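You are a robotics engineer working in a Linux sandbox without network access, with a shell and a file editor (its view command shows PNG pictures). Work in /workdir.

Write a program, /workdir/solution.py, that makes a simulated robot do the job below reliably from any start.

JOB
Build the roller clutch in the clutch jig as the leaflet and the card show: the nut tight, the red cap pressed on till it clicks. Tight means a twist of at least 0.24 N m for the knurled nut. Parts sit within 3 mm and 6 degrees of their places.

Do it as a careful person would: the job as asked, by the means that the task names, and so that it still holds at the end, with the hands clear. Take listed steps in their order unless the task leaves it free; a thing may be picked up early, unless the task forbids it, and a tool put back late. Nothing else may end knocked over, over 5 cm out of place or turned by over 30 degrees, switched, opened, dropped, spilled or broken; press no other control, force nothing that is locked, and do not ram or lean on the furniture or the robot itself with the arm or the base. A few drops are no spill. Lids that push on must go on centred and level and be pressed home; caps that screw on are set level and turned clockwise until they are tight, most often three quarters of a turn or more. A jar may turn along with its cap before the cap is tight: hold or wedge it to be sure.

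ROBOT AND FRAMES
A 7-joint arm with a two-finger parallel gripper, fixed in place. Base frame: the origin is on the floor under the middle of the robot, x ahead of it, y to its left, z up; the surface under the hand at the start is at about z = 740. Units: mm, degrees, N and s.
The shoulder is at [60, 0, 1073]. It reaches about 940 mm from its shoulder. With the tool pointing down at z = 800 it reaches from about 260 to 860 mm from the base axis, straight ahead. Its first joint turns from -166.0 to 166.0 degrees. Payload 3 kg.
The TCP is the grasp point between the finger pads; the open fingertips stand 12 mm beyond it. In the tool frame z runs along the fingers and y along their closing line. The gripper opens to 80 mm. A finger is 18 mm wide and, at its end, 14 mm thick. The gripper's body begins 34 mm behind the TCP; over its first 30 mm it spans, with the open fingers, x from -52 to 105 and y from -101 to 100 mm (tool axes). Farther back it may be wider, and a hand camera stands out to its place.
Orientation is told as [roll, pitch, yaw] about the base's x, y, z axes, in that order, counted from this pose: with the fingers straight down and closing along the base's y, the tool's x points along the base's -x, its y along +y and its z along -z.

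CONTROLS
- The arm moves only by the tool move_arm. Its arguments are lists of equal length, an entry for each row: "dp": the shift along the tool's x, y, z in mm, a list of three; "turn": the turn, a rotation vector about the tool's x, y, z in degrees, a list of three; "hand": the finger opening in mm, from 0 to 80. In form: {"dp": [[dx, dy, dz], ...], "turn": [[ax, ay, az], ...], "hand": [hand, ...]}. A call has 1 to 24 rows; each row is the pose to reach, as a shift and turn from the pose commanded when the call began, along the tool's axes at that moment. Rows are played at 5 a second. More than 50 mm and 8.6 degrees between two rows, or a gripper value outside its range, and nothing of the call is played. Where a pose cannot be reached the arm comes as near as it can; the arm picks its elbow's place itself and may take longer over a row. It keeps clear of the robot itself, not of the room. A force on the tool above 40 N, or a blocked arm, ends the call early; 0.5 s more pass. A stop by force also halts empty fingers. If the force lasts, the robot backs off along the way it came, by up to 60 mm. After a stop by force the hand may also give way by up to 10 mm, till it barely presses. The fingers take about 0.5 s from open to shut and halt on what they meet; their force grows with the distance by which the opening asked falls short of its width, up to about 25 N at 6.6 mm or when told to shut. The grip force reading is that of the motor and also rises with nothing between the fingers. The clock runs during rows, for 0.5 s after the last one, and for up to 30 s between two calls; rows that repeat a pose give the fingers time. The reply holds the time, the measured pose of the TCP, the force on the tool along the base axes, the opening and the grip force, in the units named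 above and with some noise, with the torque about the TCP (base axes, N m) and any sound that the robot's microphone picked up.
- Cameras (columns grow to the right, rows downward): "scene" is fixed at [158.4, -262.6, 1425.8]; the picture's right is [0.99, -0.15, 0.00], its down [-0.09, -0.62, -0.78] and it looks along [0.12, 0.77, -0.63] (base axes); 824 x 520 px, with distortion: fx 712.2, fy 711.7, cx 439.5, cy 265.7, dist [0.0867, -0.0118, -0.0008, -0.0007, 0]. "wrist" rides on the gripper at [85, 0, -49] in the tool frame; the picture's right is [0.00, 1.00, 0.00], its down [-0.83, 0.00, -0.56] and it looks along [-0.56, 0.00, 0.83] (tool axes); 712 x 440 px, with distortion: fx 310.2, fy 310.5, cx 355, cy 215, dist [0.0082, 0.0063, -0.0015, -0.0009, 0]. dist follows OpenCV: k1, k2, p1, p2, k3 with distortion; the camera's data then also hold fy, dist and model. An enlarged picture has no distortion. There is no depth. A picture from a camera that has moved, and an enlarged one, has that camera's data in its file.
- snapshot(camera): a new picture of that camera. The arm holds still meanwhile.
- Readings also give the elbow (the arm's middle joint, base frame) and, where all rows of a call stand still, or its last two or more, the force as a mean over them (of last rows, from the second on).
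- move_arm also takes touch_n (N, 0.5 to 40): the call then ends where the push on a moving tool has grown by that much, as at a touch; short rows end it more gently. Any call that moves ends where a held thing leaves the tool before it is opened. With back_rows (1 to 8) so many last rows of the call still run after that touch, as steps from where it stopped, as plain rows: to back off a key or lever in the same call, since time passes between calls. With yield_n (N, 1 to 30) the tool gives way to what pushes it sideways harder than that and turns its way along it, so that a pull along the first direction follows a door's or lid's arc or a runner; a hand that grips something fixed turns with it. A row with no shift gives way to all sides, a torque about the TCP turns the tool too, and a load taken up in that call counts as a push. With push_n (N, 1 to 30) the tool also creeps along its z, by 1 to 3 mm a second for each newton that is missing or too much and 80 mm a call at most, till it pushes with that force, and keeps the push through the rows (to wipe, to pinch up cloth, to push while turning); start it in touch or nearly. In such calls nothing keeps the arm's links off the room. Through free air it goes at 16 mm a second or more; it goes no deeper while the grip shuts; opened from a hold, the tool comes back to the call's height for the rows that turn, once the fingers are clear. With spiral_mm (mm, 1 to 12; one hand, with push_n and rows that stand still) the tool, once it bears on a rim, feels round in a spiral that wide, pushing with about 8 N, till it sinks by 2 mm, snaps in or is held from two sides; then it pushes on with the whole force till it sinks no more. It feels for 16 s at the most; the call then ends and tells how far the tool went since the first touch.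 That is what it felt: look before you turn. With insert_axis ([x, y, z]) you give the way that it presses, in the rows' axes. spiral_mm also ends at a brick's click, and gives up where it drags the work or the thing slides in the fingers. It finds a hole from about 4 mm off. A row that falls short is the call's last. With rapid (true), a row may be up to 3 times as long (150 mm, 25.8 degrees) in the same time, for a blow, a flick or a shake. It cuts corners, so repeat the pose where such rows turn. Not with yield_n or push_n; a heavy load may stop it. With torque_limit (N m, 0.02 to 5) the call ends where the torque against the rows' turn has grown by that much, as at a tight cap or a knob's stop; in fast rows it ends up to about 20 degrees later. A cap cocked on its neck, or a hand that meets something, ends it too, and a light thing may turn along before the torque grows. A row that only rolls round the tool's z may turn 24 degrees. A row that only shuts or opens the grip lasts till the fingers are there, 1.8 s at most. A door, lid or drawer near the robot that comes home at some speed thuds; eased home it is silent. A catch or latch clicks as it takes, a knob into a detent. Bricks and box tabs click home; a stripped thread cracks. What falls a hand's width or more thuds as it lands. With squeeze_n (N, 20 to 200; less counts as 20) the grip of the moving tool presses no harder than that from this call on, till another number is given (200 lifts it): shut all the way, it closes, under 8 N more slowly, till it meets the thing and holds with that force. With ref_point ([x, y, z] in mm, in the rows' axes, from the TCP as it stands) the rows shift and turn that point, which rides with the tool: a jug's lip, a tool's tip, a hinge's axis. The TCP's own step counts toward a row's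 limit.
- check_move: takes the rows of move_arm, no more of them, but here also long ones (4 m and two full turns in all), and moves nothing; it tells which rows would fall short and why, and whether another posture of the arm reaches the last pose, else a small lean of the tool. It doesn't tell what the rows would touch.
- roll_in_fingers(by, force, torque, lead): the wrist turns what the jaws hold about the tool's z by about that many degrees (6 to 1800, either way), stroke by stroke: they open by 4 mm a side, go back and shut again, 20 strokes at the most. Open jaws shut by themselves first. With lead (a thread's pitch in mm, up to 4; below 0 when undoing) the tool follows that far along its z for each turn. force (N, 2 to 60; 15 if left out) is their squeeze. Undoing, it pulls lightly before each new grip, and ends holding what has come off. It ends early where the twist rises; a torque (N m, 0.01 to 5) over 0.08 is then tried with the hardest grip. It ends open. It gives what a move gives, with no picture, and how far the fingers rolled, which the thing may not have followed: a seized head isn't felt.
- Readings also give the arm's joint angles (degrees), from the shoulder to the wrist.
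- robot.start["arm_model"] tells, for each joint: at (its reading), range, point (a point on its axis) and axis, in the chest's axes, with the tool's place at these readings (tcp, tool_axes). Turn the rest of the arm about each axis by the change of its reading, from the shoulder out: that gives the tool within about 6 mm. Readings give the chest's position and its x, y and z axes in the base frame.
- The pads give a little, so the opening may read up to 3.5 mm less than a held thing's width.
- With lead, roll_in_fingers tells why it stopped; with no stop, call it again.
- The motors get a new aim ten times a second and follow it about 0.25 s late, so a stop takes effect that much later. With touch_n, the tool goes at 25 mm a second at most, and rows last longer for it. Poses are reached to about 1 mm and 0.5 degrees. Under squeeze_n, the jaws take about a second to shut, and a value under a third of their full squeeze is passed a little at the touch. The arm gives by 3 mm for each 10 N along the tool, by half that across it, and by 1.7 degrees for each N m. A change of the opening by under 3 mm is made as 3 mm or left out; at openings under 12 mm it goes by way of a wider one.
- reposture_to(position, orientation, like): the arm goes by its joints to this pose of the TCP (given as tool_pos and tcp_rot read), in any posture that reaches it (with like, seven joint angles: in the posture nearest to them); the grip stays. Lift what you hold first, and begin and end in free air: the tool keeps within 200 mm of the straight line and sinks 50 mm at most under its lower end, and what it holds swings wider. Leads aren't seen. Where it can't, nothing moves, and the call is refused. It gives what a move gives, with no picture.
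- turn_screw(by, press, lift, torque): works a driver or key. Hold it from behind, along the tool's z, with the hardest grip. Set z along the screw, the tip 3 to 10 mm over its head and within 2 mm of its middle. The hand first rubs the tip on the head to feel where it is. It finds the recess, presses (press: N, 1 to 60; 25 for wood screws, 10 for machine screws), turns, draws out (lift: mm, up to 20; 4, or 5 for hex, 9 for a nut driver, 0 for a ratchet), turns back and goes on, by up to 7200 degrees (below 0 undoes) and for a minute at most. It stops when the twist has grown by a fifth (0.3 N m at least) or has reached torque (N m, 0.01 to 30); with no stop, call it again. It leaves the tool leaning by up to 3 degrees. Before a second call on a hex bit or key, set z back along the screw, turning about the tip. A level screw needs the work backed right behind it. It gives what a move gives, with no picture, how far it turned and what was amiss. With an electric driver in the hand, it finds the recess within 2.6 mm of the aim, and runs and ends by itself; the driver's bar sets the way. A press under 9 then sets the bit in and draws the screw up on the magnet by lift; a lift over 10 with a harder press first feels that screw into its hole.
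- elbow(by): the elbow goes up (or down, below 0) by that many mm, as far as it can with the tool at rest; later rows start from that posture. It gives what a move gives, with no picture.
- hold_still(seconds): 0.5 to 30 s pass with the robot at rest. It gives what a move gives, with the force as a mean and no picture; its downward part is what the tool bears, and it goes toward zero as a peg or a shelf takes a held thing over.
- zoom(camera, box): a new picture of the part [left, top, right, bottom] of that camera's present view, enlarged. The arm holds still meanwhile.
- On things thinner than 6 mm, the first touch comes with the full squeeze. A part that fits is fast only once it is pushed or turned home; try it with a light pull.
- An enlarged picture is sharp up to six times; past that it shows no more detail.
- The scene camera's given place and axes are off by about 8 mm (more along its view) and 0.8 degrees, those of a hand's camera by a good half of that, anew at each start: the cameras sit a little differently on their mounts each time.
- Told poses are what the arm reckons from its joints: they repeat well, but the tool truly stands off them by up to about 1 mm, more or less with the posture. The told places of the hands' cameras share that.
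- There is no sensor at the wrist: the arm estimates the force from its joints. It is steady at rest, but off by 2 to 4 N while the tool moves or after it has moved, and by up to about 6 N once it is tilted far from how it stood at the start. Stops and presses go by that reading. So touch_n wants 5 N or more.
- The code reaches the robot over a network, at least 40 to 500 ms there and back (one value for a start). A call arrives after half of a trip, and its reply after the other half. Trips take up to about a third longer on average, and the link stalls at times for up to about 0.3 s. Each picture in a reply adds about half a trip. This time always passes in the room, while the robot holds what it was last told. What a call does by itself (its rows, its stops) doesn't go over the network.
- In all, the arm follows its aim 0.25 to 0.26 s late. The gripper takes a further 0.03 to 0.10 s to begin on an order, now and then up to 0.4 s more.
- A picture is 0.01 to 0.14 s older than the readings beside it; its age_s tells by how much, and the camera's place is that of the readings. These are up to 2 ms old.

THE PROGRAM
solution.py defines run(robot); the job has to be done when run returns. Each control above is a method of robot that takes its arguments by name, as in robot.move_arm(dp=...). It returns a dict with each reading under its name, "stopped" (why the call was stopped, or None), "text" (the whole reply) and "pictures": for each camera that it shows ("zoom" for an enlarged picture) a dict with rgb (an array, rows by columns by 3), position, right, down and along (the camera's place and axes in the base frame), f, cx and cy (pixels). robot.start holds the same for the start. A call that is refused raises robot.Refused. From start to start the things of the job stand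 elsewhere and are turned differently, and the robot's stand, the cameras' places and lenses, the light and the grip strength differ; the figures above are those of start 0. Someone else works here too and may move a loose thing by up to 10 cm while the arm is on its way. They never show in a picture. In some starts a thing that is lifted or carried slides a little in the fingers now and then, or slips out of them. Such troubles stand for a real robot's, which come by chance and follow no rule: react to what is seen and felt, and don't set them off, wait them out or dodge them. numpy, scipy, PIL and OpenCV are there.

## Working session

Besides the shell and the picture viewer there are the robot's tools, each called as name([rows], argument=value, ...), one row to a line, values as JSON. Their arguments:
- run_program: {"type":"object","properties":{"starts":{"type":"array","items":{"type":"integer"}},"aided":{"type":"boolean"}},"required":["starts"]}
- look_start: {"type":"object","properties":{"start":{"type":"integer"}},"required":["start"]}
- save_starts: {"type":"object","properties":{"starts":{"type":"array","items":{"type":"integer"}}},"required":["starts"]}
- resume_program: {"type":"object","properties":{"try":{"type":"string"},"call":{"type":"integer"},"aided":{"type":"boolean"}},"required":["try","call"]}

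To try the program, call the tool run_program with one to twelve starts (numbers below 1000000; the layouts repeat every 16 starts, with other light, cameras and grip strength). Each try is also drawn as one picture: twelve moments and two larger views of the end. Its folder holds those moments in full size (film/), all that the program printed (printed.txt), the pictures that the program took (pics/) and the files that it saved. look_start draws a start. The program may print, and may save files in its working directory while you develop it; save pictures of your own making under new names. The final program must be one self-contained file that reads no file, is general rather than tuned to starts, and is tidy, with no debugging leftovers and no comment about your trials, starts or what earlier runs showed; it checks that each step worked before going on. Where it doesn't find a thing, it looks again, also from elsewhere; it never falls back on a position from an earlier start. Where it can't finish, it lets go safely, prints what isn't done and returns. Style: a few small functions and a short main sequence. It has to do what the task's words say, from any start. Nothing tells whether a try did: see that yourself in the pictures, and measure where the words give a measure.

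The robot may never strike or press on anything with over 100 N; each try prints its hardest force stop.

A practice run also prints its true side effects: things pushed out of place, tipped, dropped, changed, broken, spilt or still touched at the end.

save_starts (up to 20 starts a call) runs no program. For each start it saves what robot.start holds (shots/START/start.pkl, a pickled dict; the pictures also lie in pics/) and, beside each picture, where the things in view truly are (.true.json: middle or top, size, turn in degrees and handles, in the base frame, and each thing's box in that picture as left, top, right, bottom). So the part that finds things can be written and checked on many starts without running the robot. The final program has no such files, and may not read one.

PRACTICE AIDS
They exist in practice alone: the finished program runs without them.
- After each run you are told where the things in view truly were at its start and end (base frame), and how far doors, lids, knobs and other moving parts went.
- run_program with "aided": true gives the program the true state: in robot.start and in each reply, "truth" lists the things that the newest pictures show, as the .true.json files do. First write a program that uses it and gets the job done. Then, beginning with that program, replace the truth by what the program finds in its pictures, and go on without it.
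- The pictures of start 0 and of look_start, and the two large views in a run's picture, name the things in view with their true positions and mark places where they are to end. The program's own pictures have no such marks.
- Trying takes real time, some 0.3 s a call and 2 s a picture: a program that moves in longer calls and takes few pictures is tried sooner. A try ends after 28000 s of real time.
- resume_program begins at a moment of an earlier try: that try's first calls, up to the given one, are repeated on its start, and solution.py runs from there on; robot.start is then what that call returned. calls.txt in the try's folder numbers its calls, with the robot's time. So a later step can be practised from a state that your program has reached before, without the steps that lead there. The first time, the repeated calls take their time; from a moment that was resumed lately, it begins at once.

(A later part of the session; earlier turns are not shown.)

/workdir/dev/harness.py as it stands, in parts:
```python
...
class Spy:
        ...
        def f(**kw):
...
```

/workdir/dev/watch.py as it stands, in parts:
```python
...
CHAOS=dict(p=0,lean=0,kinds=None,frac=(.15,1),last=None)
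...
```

View /workdir/pics/a.png

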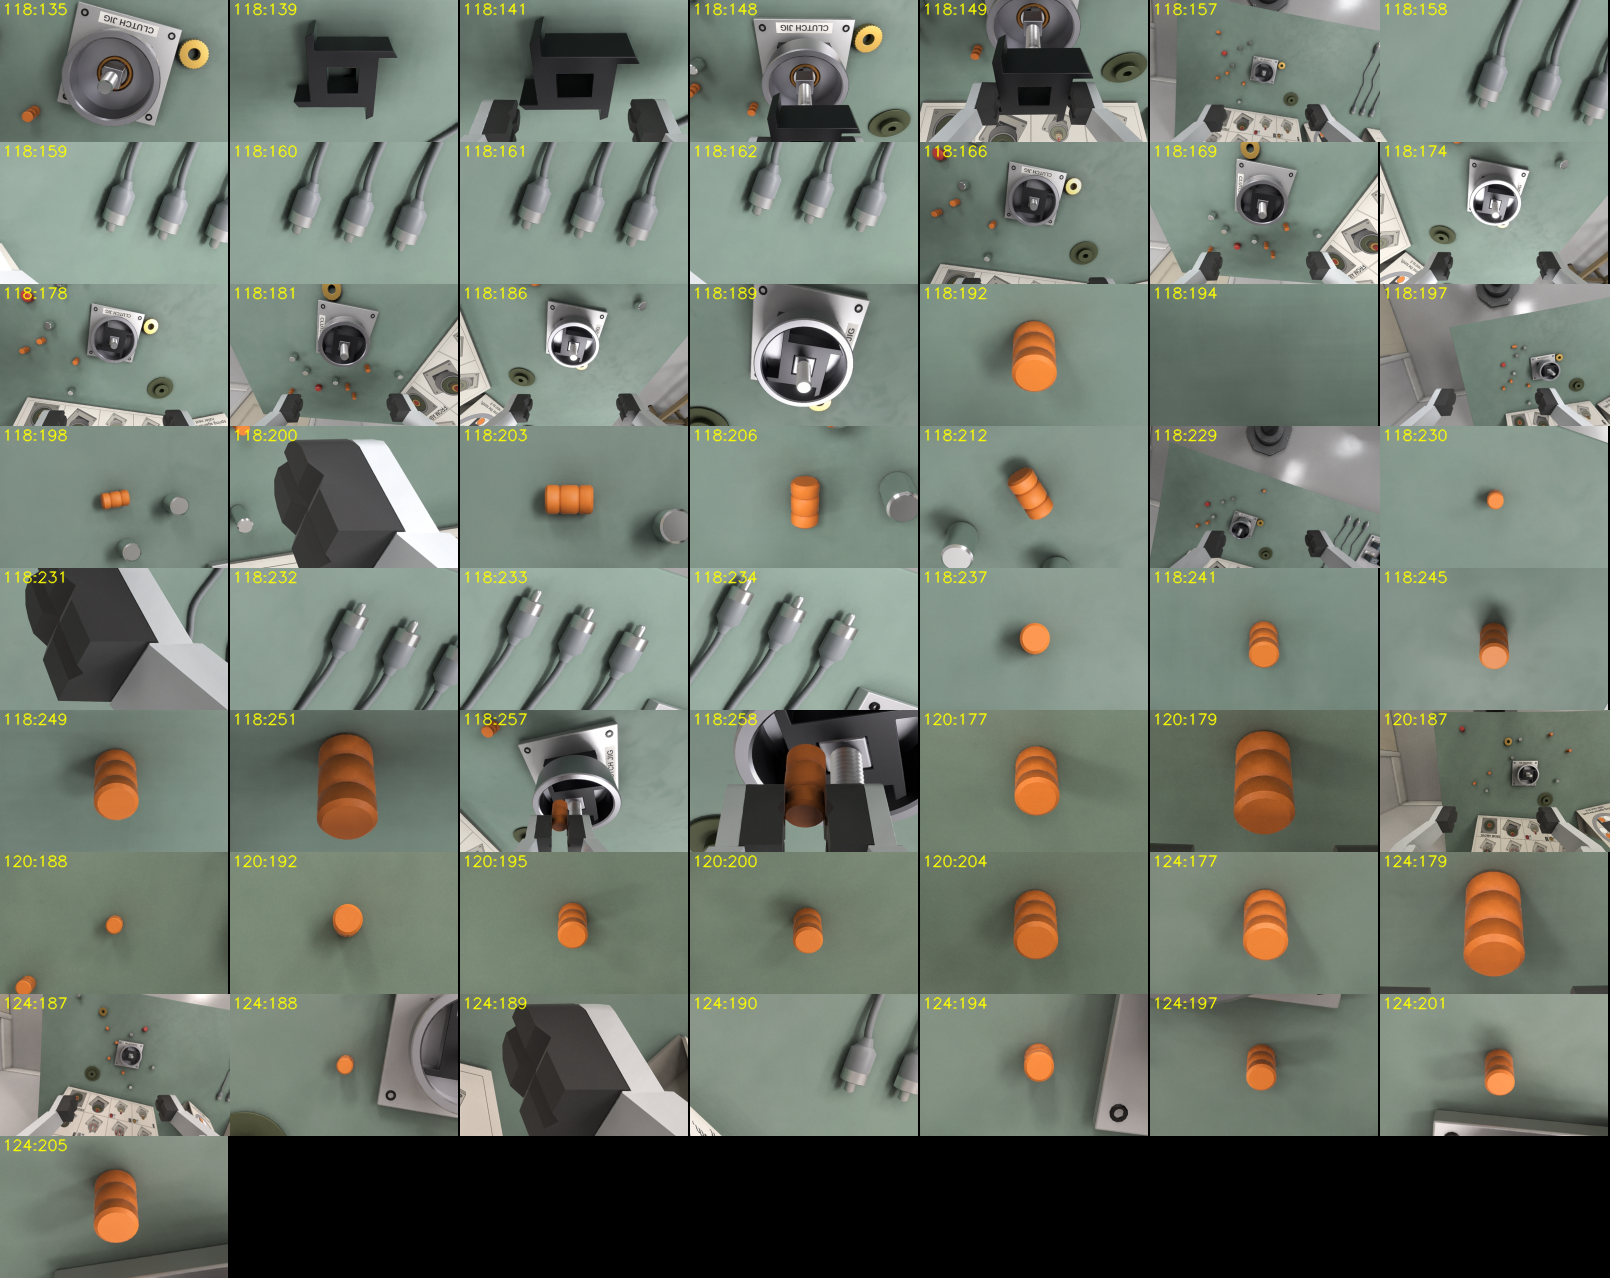

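View /workdir/pics/b.png

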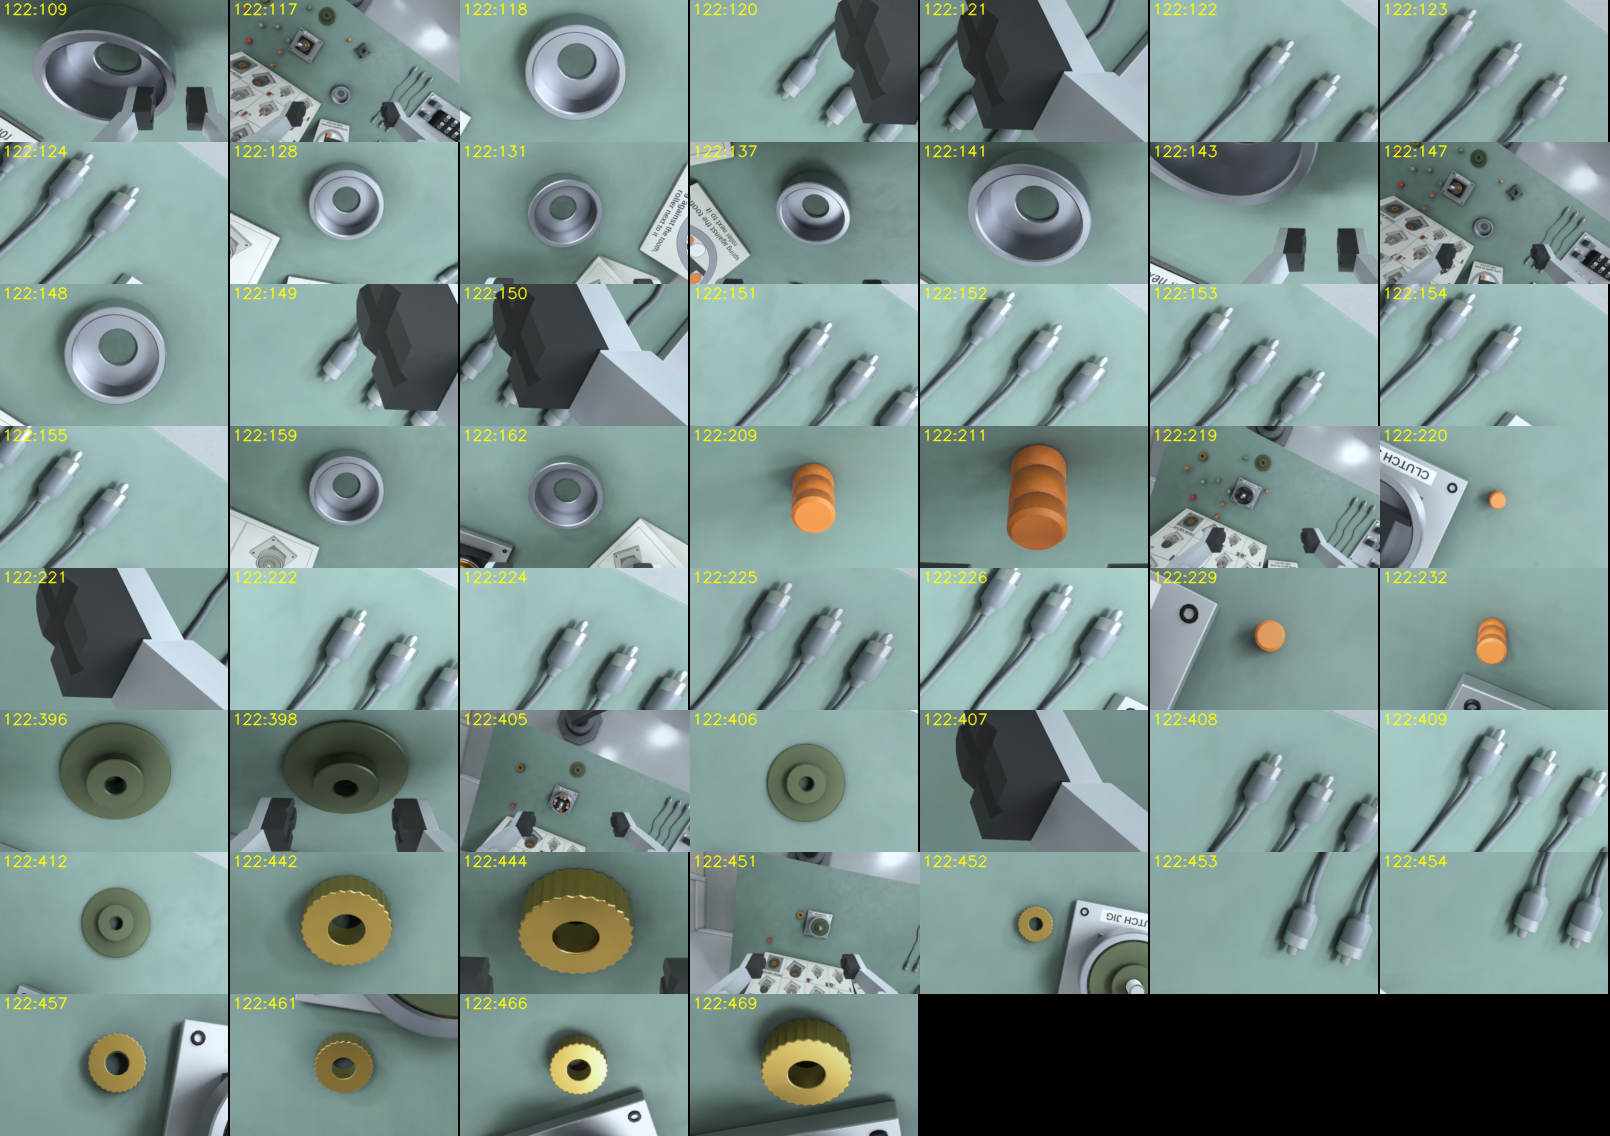

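```bash
cd /workdir; cat dev/watch.py; python3 - <<'E'
import glob
for s in range(118,130):
    ns=sorted((int(f.split('/')[-1][:3]),f.split('_')[-1][:-4]) for f in glob.glob(f'/workdir/runs/070_start{s}/pics/*.png'))
    print(s,[(n,n-ns[i-1][0]) for i,(n,k) in enumerate(ns) if k=='wrist' and n>60])
E
```

```text
"""dev wrapper: runs clutch.run with logging hooks"""
from harness import *
import clutch as C, traceback
from mech import overlay, show
def hook(owner,name,after):
    f=getattr(owner,name)
    def g(*a,**k):
        r=f(*a,**k); after(r,*a,**k); return r
    setattr(owner,name,g)
S={}
def truth_near(p):
    T=[t for t in (S['spy'].truth or []) if t['name']==p.kind.name]
    if not T: return ''
    t=min(T,key=lambda t:np.linalg.norm(np.array(t['centre'])-p.point())); return f" | T {t['centre']} y{t['yaw']} t{t['tilt']} z{t['foot_top_z']}"
def tag(n): return f"o_{S['spy'].n:04d}_{n}"
def keep(r,*a,**k): S['pic']=r
hook(C.Arm,'picture',keep)
def m(r,pic,guess,*a,**k): S['last']=r; log('      measure',show(r))
hook(C,'measure',m)
def ident(r,b,point,radius,sought=None):
    new=b.loose and b.loose[-1] is not S.get('lastloose')
    if new: S['lastloose']=b.loose[-1]
    log('IDENT',point,round(radius,1),show(b.loose[-1])+truth_near(b.loose[-1]) if new else None)
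hook(C.Bench,'identify',ident)
def survey(r,b):
    S['bench']=b; log('SURVEY',[p.kind.name.split()[-1] for p in b.loose],'missing',[k.name for k in C.KINDS if b.missing(k)])
    im=np.dstack([np.clip(128+b.elbow_room*2,0,255),b.free*120,(b.elbow_room>0)*100]).astype(np.uint8)
    for p in b.others(): cv2.circle(im,tuple(b.plan.cell(p.point())[::-1].astype(int).tolist()),int(p.kind.radius/2),(255,255,255),1)
    cv2.imwrite('o_map.png',im[::-1,::-1])
hook(C.Bench,'survey',survey)
hook(C.Bench,'__init__',lambda r,b,*a: S.update(bench=b))
hook(C,'find_jig',lambda r,arm: log('JIG',r and show(r),arm.mount))
def easiest(r,b,frames,costs,points):
    f=frames[r]; log('EASIEST',f[:3,3],'twist',round(C.twist_of(f)),'lean',round(np.degrees(np.arcsin(f[2,0]))),'room',np.array(b.room([f],points[r] if points.ndim==3 else points)).ravel(),'strain',round(C.strain(f),1),'cost',round(costs[r],1))
hook(C.Bench,'easiest',easiest)
def sight(r,b,part,span):
    log('SIGHT',r is not None,show(part)+truth_near(part))
    if r is None: overlay(S['pic'],[part],tag('nosight'))
hook(C,'sight',sight)
hook(C,'take',lambda r,b,part: log('TAKE',r,show(part),'held',b.arm.held and show(b.arm.held)))
CASES=[]
def case(what,**k):
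    p=S['pic']; q={a:b for a,b in p.shot.items() if a!='rgb'}; q['png']=cv2.imencode('.png',p.rgb)[1]
    CASES.append(dict(what=what,n=S['spy'].n,pic=q,mount=S['bench'].arm.mount,frame=p.fingers.frame,opening=p.fingers.opening,truth=S['spy'].truth,**k))
PK=lambda p:([C.JIG,*C.KINDS].index(p.kind) if p.kind in [C.JIG,*C.KINDS] else -1,p.frame.copy())
_ch=C.check_hold
def check_hold(arm):
    before=arm.held.frame.copy(); r=_ch(arm); w=C.Part(arm.held.kind,arm.frame@arm.held.frame)
    log('INHAND',r,show(arm.held,before)+truth_near(w)); overlay(S['pic'],[w],tag('hand')); case('hand',held=(PK(arm.held)[0],before)); return r
C.check_hold=check_hold
hook(C.Arm,'unwind',lambda r,a: S['spy'].n>CHAOS.get('calls',9999) and 1/0)
hook(C,'set_down',lambda r,b: log('SETDOWN',r))
def pack(p):
    q={a:b for a,b in p.shot.items() if a!='rgb'}; q['png']=cv2.imencode('.png',p.rgb)[1]; return dict(pic=q,mount=S['bench'].arm.mount,frame=p.fingers.frame,opening=p.fingers.opening)
_fa=C.fallen
def fallen(pictures,kinds,point,span,heights,known,possible):
    t=time.process_time(); r=_fa(pictures,kinds,point,span,heights,known,possible); b=S['bench']; S['views']=pictures
    CASES.append(dict(what='fallen',n=S['spy'].n,views=[pack(p) for p in pictures],kinds=[PK(C.Part(k,np.eye(4)))[0] for k in kinds],point=point,span=span,heights=heights,stack=[PK(p) for p in b.stack],loose=[PK(p) for p in b.loose],truth=S['spy'].truth))
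    log('FALLEN',kinds[0].name,point,round(span),heights,'cpu %.0f'%(time.process_time()-t),r and (round(r.score,2),round(r.tilt))); return r
C.fallen=fallen
_lo=C.Bench.locate
def locate(b,kind,point,span):
    S['views']=[]; r=_lo(b,kind,point,span); new=[r] if r else []
    log('LOCATE',*[f"{np.round(p.point(),1)} tilt {p.tilt:.0f} s{p.score:.2f}"+truth_near(p) for p in new])
    for i,p in enumerate(S['views']): overlay(p,new,tag(f'loc{i}'))
    return r
C.Bench.locate=locate
_lw=C.lower
def lower(arm,goal,beyond):
    if arm.held.kind.name.split()[-1] in CHAOS.get('always',{}): CHAOS.setdefault('off',{})[arm.held.kind.name.split()[-1]]=CHAOS['always'][arm.held.kind.name.split()[-1]]
    off=CHAOS.get('off',{}).pop(arm.held.kind.name.split()[-1],0)
    if off:
        a=S['rng'].uniform(0,6.3); d=off*np.array([np.cos(a),np.sin(a),0]); goal=C.shifted(goal,d); arm.move(C.shifted(arm.aim,d),rest=1); log('CHAOS off',d)
    return _lw(arm,goal,beyond)
C.lower=lower
CHAOS=dict(p=0,lean=0,kinds=None,frac=(.15,1),last=None)
_tr=C.Bench.travel
def travel(b,goal,hand=None):
    a=b.arm; rng=S['rng']; key=len(b.stack)
    if a.held and key not in S['done'] and a.held.kind.name.split()[-1] in (CHAOS['kinds'] or [a.held.kind.name.split()[-1]]):
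        S['done'].add(key)
        if rng.random()<CHAOS.get(a.held.kind.name.split()[-1],CHAOS['p']):
            pts=np.vstack([C.hand_points(0),C.carried(a.held.frame,a.held.kind.edges[::4,:3])]); path=b.route(goal,pts); k=max(2,min(int(round(rng.uniform(*CHAOS['frac'])*8)),8))
            lean=C.pose(pitch=-35*(a.held.kind.neck!=() and rng.random()<CHAOS['lean']))
            log('CHAOS',a.held.kind.name,k); print('chaos',a.held.kind.name.split()[-1],k,end='; ')
            a.move(*path[:k-1],path[k-1]@lean,step=25); a.held=None
            a.move(path[k]@lean,step=25,hand=a.width+10); a.grip(0); raise C.Dropped('(on purpose)')
    return _tr(b,goal,hand)
C.Bench.travel=travel
_tn=C.tighten_nut
def tighten(b):
    if CHAOS['last']: raise C.Unfinished('(end of practice)')
    _tn(b)
C.tighten_nut=tighten
def review(r,b,pic,hiding=()):
    log('REVIEW',show(b.stack[0]))
hook(C,'review',review)
hook(C,'best_attitude',lambda r,b,h: log('RELEASE',round(C.yaw_of(r))))
hook(C,'lower',lambda r,arm,goal,beyond: log('LOWER',r,'off',arm.frame[:3,3]-goal[:3,3]))
def inspect(r,b,new):
    log('INSPECT',r,show(new,b.stack[0].frame)+truth_near(new)); overlay(S['pic'],b.stack[1:]+[new]*(not r),tag('built')); case('built',stack=[PK(p) for p in b.stack],new=PK(new),ok=r)
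hook(C,'inspect',inspect)
def dropped(self,*a):
    Exception.__init__(self,*a); log('EVENT',type(self).__name__,*a); 'purpose' in a[0] or 'a place' in a[0] or print('event:',*a)
C.Unfinished.__init__=dropped
def run(robot):
    S['rng']=np.random.default_rng(int(time.time()*1000)%100000); S['done']=set(); S['spy']=spy=Spy(robot); t=time.time()
    try: C.run(spy)
    except C.Unfinished as e: print('UNFINISHED',e); log('UNFINISHED',e)
    except Exception: log(traceback.format_exc()); print(traceback.format_exc()[-150:])
    pickle.dump(CASES,open('cases.pkl','wb'))
    log('WALL',round(time.time()-t),{k:round(v) for k,v in spy.wall.items()})
118 [(67, 3), (157, 8), (197, 3), (229, 17)]
119 [(134, 4)]
120 [(131, 8), (187, 8)]
121 [(109, 4)]
122 [(117, 8), (147, 4), (219, 8), (405, 7), (451, 7)]
123 [(88, 4)]
124 [(90, 8), (187, 8)]
125 [(89, 4)]
126 [(325, 4)]
127 []
128 [(88, 4)]
129 [(66, 4)]
```

```bash
cd /workdir; cp solution.py final_solution.py; cat dev/harness.py; ls runs/067_start7; cat runs/067_start7/solution.py
```

```text
import sys,time,pickle,os,glob,importlib
import numpy as np, cv2
sys.path.insert(0,'/workdir/dev')
KNOWN={'stopped','text','t','tool_pos','tcp_rot','wrist_force','wrist_torque','opening','grasp_force','joint angles','elbow','chest position','chest axes','truth','pictures','arm_model',"joints allow a turn about the tool's z of",'taken'}
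LOG=open('log.txt','a',buffering=1)
def log(*a):
    with np.printoptions(precision=2,suppress=True,linewidth=250): print(*a,file=LOG)
class Spy:
    def __init__(s,robot,n=0):
        s._r=robot; s.start=robot.start; s.Refused=robot.Refused; s.n=n; s.truth=robot.start.get('truth'); s.states={}; s.seen={}; s.last=robot.start; s.wall={}
    def __getattr__(s,name):
        def f(**kw):
            s.n+=1
            t0=time.time()
            try: r=getattr(s._r,name)(**kw)
            except s.Refused as e: log(f'  #{s.n} REFUSED',name,{k:v for k,v in kw.items() if k not in('dp','turn','hand')},e); raise
            s.wall[name]=s.wall.get(name,0)+time.time()-t0
            if r.get('truth'): s.truth=r['truth']; s.seen.update({t['name']:t for t in r['truth']})
            if 'tool_pos' in r: s.last=r
            s.states[s.n]=dict(tool_pos=s.last['tool_pos'],tcp_rot=s.last['tcp_rot'],opening=s.last['opening'],truth=r.get('truth') if name in('zoom','snapshot') else None)
            o={k:v for k,v in kw.items() if k not in('dp','turn','hand')}
            if 'dp' in kw: o={'n':len(kw['dp']),'d':np.round(kw['dp'][-1],1).tolist(),'h':round(kw['hand'][-1],1),**o}
            if 'tool_pos' in r: log(f"  #{s.n} t{r['t']}",name[:6],o,'->',r['tool_pos'],r['tcp_rot'],'F',r['wrist_force'],'Tz',r['wrist_torque'][2],'op',r['opening'],r['grasp_force'],'j3',r['joint angles'][2],r['stopped'] or '',{k:v for k,v in r.items() if k not in KNOWN} or '')
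            else: log(f"  #{s.n}",name,o, '' if name in('zoom','snapshot') else r['text'])
            return r
        return f
    def dump(s): pickle.dump(s.states,open('states.pkl','wb'))
calls.txt
cases.pkl
film
film.png
log.txt
o_0054_hand.png
o_0060_built.png
o_0065_nosight.png
o_0086_loc0.png
o_0086_loc1.png
o_0086_loc2.png
o_0097_hand.png
o_0103_built.png
o_0114_hand.png
o_0120_built.png
o_0132_hand.png
o_0138_built.png
o_0166_loc0.png
o_0166_loc1.png
o_0166_loc2.png
o_0196_loc0.png
o_0196_loc1.png
o_0196_loc2.png
o_0219_loc0.png
o_0219_loc1.png
o_0219_loc2.png
o_0242_loc0.png
o_0242_loc1.png
o_0242_loc2.png
o_0279_loc0.png
o_0279_loc1.png
o_0279_loc2.png
o_0307_loc0.png
o_0307_loc1.png
o_0307_loc2.png
o_0322_hand.png
o_0328_built.png
o_0341_hand.png
o_0347_built.png
o_0380_loc0.png
o_0380_loc1.png
o_0380_loc2.png
o_0391_hand.png
o_0397_built.png
o_0425_loc0.png
o_0425_loc1.png
o_0425_loc2.png
o_0447_loc0.png
o_0447_loc1.png
o_0447_loc2.png
o_0477_loc0.png
o_0477_loc1.png
o_0477_loc2.png
o_0516_loc0.png
o_0516_loc1.png
o_0516_loc2.png
o_0546_loc0.png
o_0546_loc1.png
o_0546_loc2.png
o_0560_hand.png
o_0566_built.png
o_0587_loc0.png
o_0587_loc1.png
o_0587_loc2.png
o_0611_loc0.png
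o_0611_loc1.png
o_0611_loc2.png
o_0622_hand.png
o_0628_built.png
o_0640_hand.png
o_0646_built.png
o_0671_loc0.png
o_0671_loc1.png
o_0671_loc2.png
o_0682_hand.png
o_0688_built.png
o_0699_hand.png
o_0705_built.png
o_0717_hand.png
o_0723_built.png
o_0734_hand.png
o_0740_built.png
o_map.png
pics
printed.txt
solution.py
import sys; sys.path.insert(0,'/workdir/dev')
from watch import run, CHAOS
CHAOS.update(p=0.0,spring=0.45,roller=0.45,lean=0.7,frac=(.15,.8),last=1)
```

```bash
cd /workdir; cat > solution.py <<'E'
import sys; sys.path.insert(0,'/workdir/dev')
from watch import run, CHAOS
E
```

```text
(no output)
```

run_program(starts=[125], aided=true)

```text
start 125: the program ran to its end; ended at 706 s after 351 calls; force stops 0; side effects: none; picture: runs/071_start125/film.png
truly, at the start (base frame, mm): clutch shaft middle [345.0, 543.0, 780.0], turned -56.0 degrees; bronze bush middle [6.0, 590.0, 744.0], turned 52.0 degrees; clutch drum middle [115.0, 688.0, 755.0], turned -91.0 degrees; cam star middle [225.0, 807.0, 750.0], turned -37.0 degrees; rubber spring middle [107.0, 485.0, 750.0], turned -123.0 degrees; steel roller middle [462.0, 591.0, 750.0], turned -96.0 degrees; rubber spring middle [86.0, 561.0, 750.0], turned -19.0 degrees; steel roller middle [143.0, 557.0, 750.0], turned -178.0 degrees; rubber spring middle [445.0, 538.0, 750.0], turned 60.0 degrees; steel roller middle [291.0, 651.0, 750.0], turned -72.0 degrees; rubber spring middle [498.0, 463.0, 750.0], turned 89.0 degrees; steel roller middle [244.0, 666.0, 750.0], turned 156.0 degrees; clutch cover middle [361.0, 332.0, 746.0], turned 12.0 degrees; knurled nut middle [533.0, 581.0, 745.0], turned 60.0 degrees; thread cap middle [189.0, 441.0, 747.0], turned 48.0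 degrees
truly, at the end (base frame, mm): clutch drum middle [267.0, 585.0, 788.0], turned -105.0 degrees; rubber spring middle [293.0, 571.0, 788.0], turned 121.0 degrees; steel roller middle [290.0, 601.0, 788.0], turned 122.0 degrees; steel roller middle [284.0, 562.0, 788.0], turned 139.0 degrees; clutch cover middle [267.0, 585.0, 805.0], turned 41.0 degrees; knurled nut middle [267.0, 585.0, 817.0], turned 76.0 degrees; thread cap middle [267.0, 585.0, 832.0], turned 48.0 degrees; clutch leaflet middle [542.0, 770.0, 873.0], turned -43.0 degrees; clutch card middle [156.0, 978.0, 829.0], turned -48.0 degrees
The clutch is built: the nut is tight and the cap has clicked.
```

```bash
cd /workdir; cp final_solution.py solution.py; python3 - <<'E'
for run in ('070_start125','071_start125'):
    L=[l.split() for l in open(f'runs/{run}/calls.txt')]
    t0=0; out=[]
    for n,t,_,name in L:
        t=float(t); k={'move_arm':'m','zoom':'Z','check_move':'c','snapshot':'S','reposture_to':'R','roll_in_fingers':'roll'}[name]
        out.append((f'[{n}]' if int(n)%10==0 else '')+k+(f'{t-t0:.1f}' if k in('m','R','roll') else '')); t0=t
    print(run,' '.join(out)); print()
E
```

```text
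070_start125 m0.9 R2.3 m2.8 S Z m3.9 Z m4.6 Z [10]m5.5 Z m2.8 m4.8 m2.0 Z m4.0 Z m5.5 Z [20]m3.2 m2.8 S Z Z Z Z Z Z Z [30]Z Z Z Z Z Z Z Z m3.4 S [40]Z Z m3.8 S m3.6 S c m4.8 m1.6 Z [50]m1.9 Z m2.1 m1.4 c m3.2 Z Z m1.5 m1.6 [60]m1.2 m1.6 m1.6 Z c m3.2 Z m1.9 Z m2.9 [70]m2.8 S Z Z Z c m3.8 Z c m4.6 [80]Z c m4.8 m2.2 Z c m4.6 Z m1.9 Z [90]m2.2 m1.9 c m4.8 m1.4 Z Z m1.5 m3.0 m1.2 [100]m2.0 m1.4 Z c m3.4 Z m2.1 Z m2.3 m1.4 [110]c m3.9 Z Z m1.4 m3.8 m1.2 m2.0 m1.6 Z [120]c m4.9 m2.6 Z m2.7 Z m2.5 m1.4 c c [130]m4.9 m1.4 Z Z m1.5 m2.7 m1.5 m1.7 m1.4 m1.6 [140]m1.4 m1.8 m1.5 Z c m4.8 m0.9 Z m1.8 Z [150]m1.9 m1.8 c m4.9 m1.7 Z Z m1.5 m1.6 m1.2 [160]m1.7 m1.7 Z c m3.2 Z m1.8 Z m1.9 m1.6 [170]c m3.7 Z Z m1.4 m1.7 m1.3 m1.7 m1.6 Z [180]c m3.2 Z m1.9 Z m2.1 m1.6 c m4.9 m1.6 [190]Z Z m1.4 m1.6 m1.4 m1.6 m1.6 Z c m3.4 [200]Z m1.8 Z m2.0 m1.6 c m5.0 m1.6 Z Z [210]m1.4 m1.6 m1.4 m1.6 m1.6 Z c m3.2 Z m1.7 [220]Z m2.0 m1.4 c m5.0 m1.7 Z Z m1.5 m1.5 [230]m1.3 m1.7 m1.6 Z c m3.3 Z m1.7 Z m2.0 [240]m1.4 c m3.7 Z Z m1.4 m1.6 m1.4 m1.6 m1.7 [250]Z c m4.8 Z m1.8 Z m2.0 m1.4 c m4.2 [260]Z Z m1.5 m1.6 m1.4 m1.6 m1.8 Z c m4.8 [270]Z m1.7 Z m1.9 m1.6 c c c m5.0 m2.8 [280]Z Z m1.5 m1.8 m1.5 m1.4 m1.2 m1.6 m1.4 Z [290]c m3.3 Z m1.8 Z m2.0 m1.5 c m5.0 m1.4 [300]Z Z m1.4 m2.5 m1.2 m1.8 m1.4 Z c m3.4 [310]Z m1.7 Z m1.9 m1.4 c m4.8 m1.4 Z Z [320]m1.4 m1.8 m1.4 m1.6 m1.4 Z m7.1 Z m3.5 roll20.6 [330]m4.8 m2.0 roll20.0 m4.8 m2.0 roll20.1 m4.9 m2.0 roll20.5 m4.8 [340]m2.0 roll21.0 m4.8 m2.0 roll20.1 m4.7 m2.0 roll12.3 m2.8 m1.4 [350]m2.1 m1.4 m2.9 m1.8 m2.9 m1.5 m1.2 m1.4 Z c [360]m4.6 Z m1.7 Z m1.9 m1.4 c m3.8 Z Z [370]m1.5 m1.4 m1.4 m1.8 m1.5 Z m7.1 m1.2 m2.9 m1.8

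071_start125 m0.9 R2.3 m2.8 S Z m3.8 Z m4.3 Z [10]m5.2 Z m2.0 m4.8 m2.0 Z m3.6 Z m5.5 Z [20]m3.3 m2.8 S Z Z Z Z Z Z Z [30]Z Z Z Z Z Z Z Z m3.6 S [40]Z Z m3.9 S m3.5 S c m4.8 m1.6 Z [50]m1.9 Z m2.2 m1.4 c m3.2 Z Z m1.4 m2.0 [60]m1.4 m1.6 m1.6 Z c m3.3 Z m1.7 Z m2.1 [70]m1.8 c m4.9 m1.4 Z Z m1.4 m3.2 m1.3 m2.0 [80]m1.4 Z c m3.3 Z m1.8 Z m2.1 m1.4 c [90]m3.9 Z Z m1.5 m3.7 m1.4 m2.0 m1.6 Z c [100]m4.8 m2.6 Z m2.2 Z m2.2 m1.4 c c m5.0 [110]m1.4 Z Z m1.5 m2.6 m1.2 m2.0 m1.4 Z c [120]m4.8 m1.0 Z m2.3 Z m2.0 m1.6 c m4.9 m1.6 [130]Z Z m1.5 m1.6 m1.4 m1.6 m1.6 Z c m3.2 [140]Z m1.7 Z m1.9 m2.0 c m3.6 Z Z m1.4 [150]m1.7 m1.2 m1.6 m1.5 Z c m3.2 Z m1.7 Z [160]m1.9 m1.6 c m3.6 Z Z m1.5 m1.6 m1.5 m1.6 [170]m1.6 Z c m3.2 Z m1.7 Z m2.0 m1.7 c [180]m5.0 m1.6 Z Z m1.4 m1.7 m1.3 m1.6 m1.7 Z [190]c m3.2 Z m1.8 Z m1.9 m1.4 c m4.9 m1.6 [200]Z Z m1.5 m1.6 m1.4 m1.6 m1.6 Z c m3.2 [210]Z m1.6 Z m2.0 m1.4 c m3.7 Z Z m1.4 [220]m1.6 m1.4 m1.6 m1.6 Z c m4.8 Z m1.7 Z [230]m1.9 m1.4 c m4.1 Z Z m1.5 m1.6 m1.4 m1.6 [240]m1.6 Z c m4.8 Z m1.7 Z m1.9 m1.4 c [250]c c m4.9 m2.8 Z Z m1.4 m1.6 m1.2 m1.6 [260]m1.8 Z c m3.1 Z m1.7 Z m2.1 m1.4 c [270]m4.9 m1.4 Z Z m1.4 m2.5 m1.3 m1.9 m1.3 Z [280]c m3.4 Z m1.8 Z m2.0 m1.3 c m4.8 m1.4 [290]Z Z m1.4 m1.4 m1.6 m1.6 m1.4 Z m7.1 Z [300]m3.5 roll20.2 m4.8 m2.1 roll20.3 m4.8 m2.0 roll20.2 m4.8 m2.0 [310]roll20.1 m4.8 m2.0 roll20.0 m4.8 m2.0 roll20.1 m4.8 m2.0 roll12.3 [320]m2.9 m1.4 m2.5 m1.4 m2.8 m1.4 m2.4 m1.5 m1.2 m1.3 [330]Z c m4.7 Z m1.6 Z m2.0 m1.3 c m3.7 [340]Z Z m1.5 m1.4 m1.4 m1.6 m1.6 Z m7.4 m1.2 [350]m2.6 m1.8
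```

```bash
cd /workdir; cat > solution.py <<'E'
def run(robot):
    s = robot.start
    print({k: s.get(k) for k in ("t", "stopped", "tool_pos", "tcp_rot", "wrist_force", "opening", "heard")})
E
```

```text
(no output)
```

resume_program(try="070_start125", call=283, aided=true)

```text
start 125: the program ran to its end; ended at 468 s after 0 calls; force stops 1, the hardest at 40 N; side effects: clutch roller is still touched; picture: runs/072_start125/film.png
truly, at the start (base frame, mm): clutch shaft middle [345.0, 543.0, 780.0], turned -56.0 degrees; bronze bush middle [6.0, 590.0, 744.0], turned 52.0 degrees; clutch drum middle [115.0, 688.0, 755.0], turned -91.0 degrees; cam star middle [225.0, 807.0, 750.0], turned -37.0 degrees; rubber spring middle [107.0, 485.0, 750.0], turned -123.0 degrees; steel roller middle [462.0, 591.0, 750.0], turned -96.0 degrees; rubber spring middle [86.0, 561.0, 750.0], turned -19.0 degrees; steel roller middle [143.0, 557.0, 750.0], turned -178.0 degrees; rubber spring middle [445.0, 538.0, 750.0], turned 60.0 degrees; steel roller middle [291.0, 651.0, 750.0], turned -72.0 degrees; rubber spring middle [498.0, 463.0, 750.0], turned 89.0 degrees; steel roller middle [244.0, 666.0, 750.0], turned 156.0 degrees; clutch cover middle [361.0, 332.0, 746.0], turned 12.0 degrees; knurled nut middle [533.0, 581.0, 745.0], turned 60.0 degrees; thread cap middle [189.0, 441.0, 747.0], turned 48.0 degrees
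truly, at the end (base frame, mm): clutch shaft middle [267.0, 585.0, 790.0], turned -45.0 degrees; clutch drum middle [267.0, 586.0, 788.0], turned -105.0 degrees; cam star middle [267.0, 586.0, 789.0], turned -135.0 degrees; rubber spring middle [293.0, 572.0, 788.0], turned -93.0 degrees; steel roller middle [250.0, 609.0, 788.0], turned -50.0 degrees; rubber spring middle [281.0, 611.0, 788.0], turned -75.0 degrees; steel roller middle [244.0, 569.0, 788.0], turned -177.0 degrees; rubber spring middle [254.0, 559.0, 788.0], turned 30.0 degrees; steel roller middle [291.0, 603.0, 805.0], turned 123.0 degrees; rubber spring middle [241.0, 598.0, 788.0], turned 165.0 degrees; steel roller middle [283.0, 562.0, 788.0], turned 141.0 degrees; clutch cover middle [361.0, 332.0, 746.0], turned 12.0 degrees; knurled nut middle [533.0, 581.0, 745.0], turned 60.0 degrees; thread cap middle [189.0, 441.0, 747.0], turned 48.0 degrees; clutch leaflet middle [542.0, 770.0, 873.0], turned -43.0 degrees; clutch card middle [156.0, 978.0, 829.0], turned -48.0 degrees
{'t': 467.4, 'stopped': "stopped in row 4: the force on the tool changed by as much as was asked; the commanded pose now lies on the row's line, as far along as the tool got", 'tool_pos': [290.3, 601.1, 822.2], 'tcp_rot': [-0.1, -8.1, 59.5], 'wrist_force': [-0.9, -0.8, -1.9], 'opening': 12.0, 'heard': None}
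```

resume_program(try="070_start125", call=135, aided=true)

```text
start 125: the program ran to its end; ended at 233 s after 0 calls; force stops 0; side effects: clutch cam is still touched; picture: runs/073_start125/film.png
truly, at the start (base frame, mm): clutch shaft middle [345.0, 543.0, 780.0], turned -56.0 degrees; bronze bush middle [6.0, 590.0, 744.0], turned 52.0 degrees; clutch drum middle [115.0, 688.0, 755.0], turned -91.0 degrees; cam star middle [225.0, 807.0, 750.0], turned -37.0 degrees; rubber spring middle [107.0, 485.0, 750.0], turned -123.0 degrees; steel roller middle [462.0, 591.0, 750.0], turned -96.0 degrees; rubber spring middle [86.0, 561.0, 750.0], turned -19.0 degrees; steel roller middle [143.0, 557.0, 750.0], turned -178.0 degrees; rubber spring middle [445.0, 538.0, 750.0], turned 60.0 degrees; steel roller middle [291.0, 651.0, 750.0], turned -72.0 degrees; rubber spring middle [498.0, 463.0, 750.0], turned 89.0 degrees; steel roller middle [244.0, 666.0, 750.0], turned 156.0 degrees; clutch cover middle [361.0, 332.0, 746.0], turned 12.0 degrees; knurled nut middle [533.0, 581.0, 745.0], turned 60.0 degrees; thread cap middle [189.0, 441.0, 747.0], turned 48.0 degrees
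truly, at the end (base frame, mm): clutch shaft middle [267.0, 585.0, 790.0], turned -45.0 degrees; bronze bush middle [266.0, 585.0, 774.0], turned 4.0 degrees; clutch drum middle [266.0, 586.0, 788.0], turned -105.0 degrees; cam star middle [267.0, 586.0, 807.0], turned -135.0 degrees; rubber spring middle [107.0, 485.0, 750.0], turned -123.0 degrees; steel roller middle [462.0, 591.0, 750.0], turned -96.0 degrees; rubber spring middle [86.0, 561.0, 750.0], turned -19.0 degrees; steel roller middle [143.0, 557.0, 750.0], turned -178.0 degrees; steel roller middle [291.0, 651.0, 750.0], turned -72.0 degrees; steel roller middle [244.0, 666.0, 750.0], turned 156.0 degrees; clutch cover middle [361.0, 332.0, 746.0], turned 12.0 degrees; thread cap middle [189.0, 441.0, 747.0], turned 48.0 degrees; clutch leaflet middle [542.0, 770.0, 873.0], turned -43.0 degrees; clutch card middle [156.0, 978.0, 829.0], turned -48.0 degrees
{'t': 232.6, 'stopped': "stopped in row 9: the force on the tool changed by as much as was asked; the commanded pose now lies on the row's line, as far along as the tool got", 'tool_pos': [265.3, 587.7, 824.5], 'tcp_rot': [-0.2, 24.0, 135.1], 'wrist_force': [-1.4, 1.0, -4.0], 'opening': 40.9, 'heard': None}
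```

```bash
cd /workdir; cp final_solution.py solution.py; cmp solution.py dev/clutch.py && echo restored
```

```text
restored
```

```bash
cd /workdir; cat > solution.py <<'E'
def run(robot):
    s = robot.start
    print({k: s.get(k) for k in ("t", "stopped", "tool_pos", "tcp_rot", "wrist_force", "opening", "heard")})
E
```

```text
(no output)
```

resume_program(try="070_start125", call=137, aided=true)

```text
start 125: the program ran to its end; ended at 236 s after 0 calls; force stops 0; side effects: clutch cam is still touched; picture: runs/074_start125/film.png
truly, at the start (base frame, mm): clutch shaft middle [345.0, 543.0, 780.0], turned -56.0 degrees; bronze bush middle [6.0, 590.0, 744.0], turned 52.0 degrees; clutch drum middle [115.0, 688.0, 755.0], turned -91.0 degrees; cam star middle [225.0, 807.0, 750.0], turned -37.0 degrees; rubber spring middle [107.0, 485.0, 750.0], turned -123.0 degrees; steel roller middle [462.0, 591.0, 750.0], turned -96.0 degrees; rubber spring middle [86.0, 561.0, 750.0], turned -19.0 degrees; steel roller middle [143.0, 557.0, 750.0], turned -178.0 degrees; rubber spring middle [445.0, 538.0, 750.0], turned 60.0 degrees; steel roller middle [291.0, 651.0, 750.0], turned -72.0 degrees; rubber spring middle [498.0, 463.0, 750.0], turned 89.0 degrees; steel roller middle [244.0, 666.0, 750.0], turned 156.0 degrees; clutch cover middle [361.0, 332.0, 746.0], turned 12.0 degrees; knurled nut middle [533.0, 581.0, 745.0], turned 60.0 degrees; thread cap middle [189.0, 441.0, 747.0], turned 48.0 degrees
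truly, at the end (base frame, mm): clutch shaft middle [267.0, 585.0, 790.0], turned -45.0 degrees; bronze bush middle [267.0, 586.0, 774.0], turned 4.0 degrees; clutch drum middle [267.0, 586.0, 788.0], turned -105.0 degrees; cam star middle [267.0, 586.0, 807.0], turned -135.0 degrees; rubber spring middle [107.0, 485.0, 750.0], turned -123.0 degrees; steel roller middle [462.0, 591.0, 750.0], turned -96.0 degrees; rubber spring middle [86.0, 561.0, 750.0], turned -19.0 degrees; steel roller middle [143.0, 557.0, 750.0], turned -178.0 degrees; steel roller middle [291.0, 651.0, 750.0], turned -72.0 degrees; steel roller middle [244.0, 666.0, 750.0], turned 156.0 degrees; clutch cover middle [361.0, 332.0, 746.0], turned 12.0 degrees; thread cap middle [189.0, 441.0, 747.0], turned 48.0 degrees; clutch leaflet middle [542.0, 770.0, 873.0], turned -43.0 degrees; clutch card middle [156.0, 978.0, 829.0], turned -48.0 degrees
{'t': 235.8, 'stopped': "stopped in row 4: the force on the tool changed by as much as was asked; the commanded pose now lies on the row's line, as far along as the tool got", 'tool_pos': [265.5, 588.2, 824.8], 'tcp_rot': [0.1, 24.1, 135.1], 'wrist_force': [-1.5, 1.2, -3.1], 'opening': 40.9, 'heard': None}
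```

resume_program(try="070_start125", call=139, aided=true)

```text
start 125: the program ran to its end; ended at 239 s after 0 calls; force stops 0; side effects: clutch cam is still touched; picture: runs/075_start125/film.png
truly, at the start (base frame, mm): clutch shaft middle [345.0, 543.0, 780.0], turned -56.0 degrees; bronze bush middle [6.0, 590.0, 744.0], turned 52.0 degrees; clutch drum middle [115.0, 688.0, 755.0], turned -91.0 degrees; cam star middle [225.0, 807.0, 750.0], turned -37.0 degrees; rubber spring middle [107.0, 485.0, 750.0], turned -123.0 degrees; steel roller middle [462.0, 591.0, 750.0], turned -96.0 degrees; rubber spring middle [86.0, 561.0, 750.0], turned -19.0 degrees; steel roller middle [143.0, 557.0, 750.0], turned -178.0 degrees; rubber spring middle [445.0, 538.0, 750.0], turned 60.0 degrees; steel roller middle [291.0, 651.0, 750.0], turned -72.0 degrees; rubber spring middle [498.0, 463.0, 750.0], turned 89.0 degrees; steel roller middle [244.0, 666.0, 750.0], turned 156.0 degrees; clutch cover middle [361.0, 332.0, 746.0], turned 12.0 degrees; knurled nut middle [533.0, 581.0, 745.0], turned 60.0 degrees; thread cap middle [189.0, 441.0, 747.0], turned 48.0 degrees
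truly, at the end (base frame, mm): clutch shaft middle [267.0, 585.0, 790.0], turned -45.0 degrees; bronze bush middle [267.0, 586.0, 774.0], turned 4.0 degrees; clutch drum middle [267.0, 586.0, 788.0], turned -105.0 degrees; cam star middle [266.0, 585.0, 802.0], turned -135.0 degrees; rubber spring middle [107.0, 485.0, 750.0], turned -123.0 degrees; steel roller middle [462.0, 591.0, 750.0], turned -96.0 degrees; rubber spring middle [86.0, 561.0, 750.0], turned -19.0 degrees; steel roller middle [143.0, 557.0, 750.0], turned -178.0 degrees; steel roller middle [291.0, 651.0, 750.0], turned -72.0 degrees; steel roller middle [244.0, 666.0, 750.0], turned 156.0 degrees; clutch cover middle [361.0, 332.0, 746.0], turned 12.0 degrees; thread cap middle [189.0, 441.0, 747.0], turned 48.0 degrees; clutch leaflet middle [542.0, 770.0, 873.0], turned -43.0 degrees; clutch card middle [156.0, 978.0, 829.0], turned -48.0 degrees
{'t': 238.8, 'stopped': None, 'tool_pos': [264.9, 587.5, 819.3], 'tcp_rot': [0.1, 24.1, 135.1], 'wrist_force': [-1.3, 0.9, -4.9], 'opening': 40.9, 'heard': None}
```

```bash
cd /workdir; cp final_solution.py solution.py; cmp solution.py dev/clutch.py && echo restored
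```

```text
restored
```

```bash
cd /workdir; cat > solution.py <<'E'
def run(robot):
    s = robot.start
    print({k: s.get(k) for k in ("t", "stopped", "tool_pos", "tcp_rot", "wrist_force", "opening", "heard")})
E
```

```text
(no output)
```

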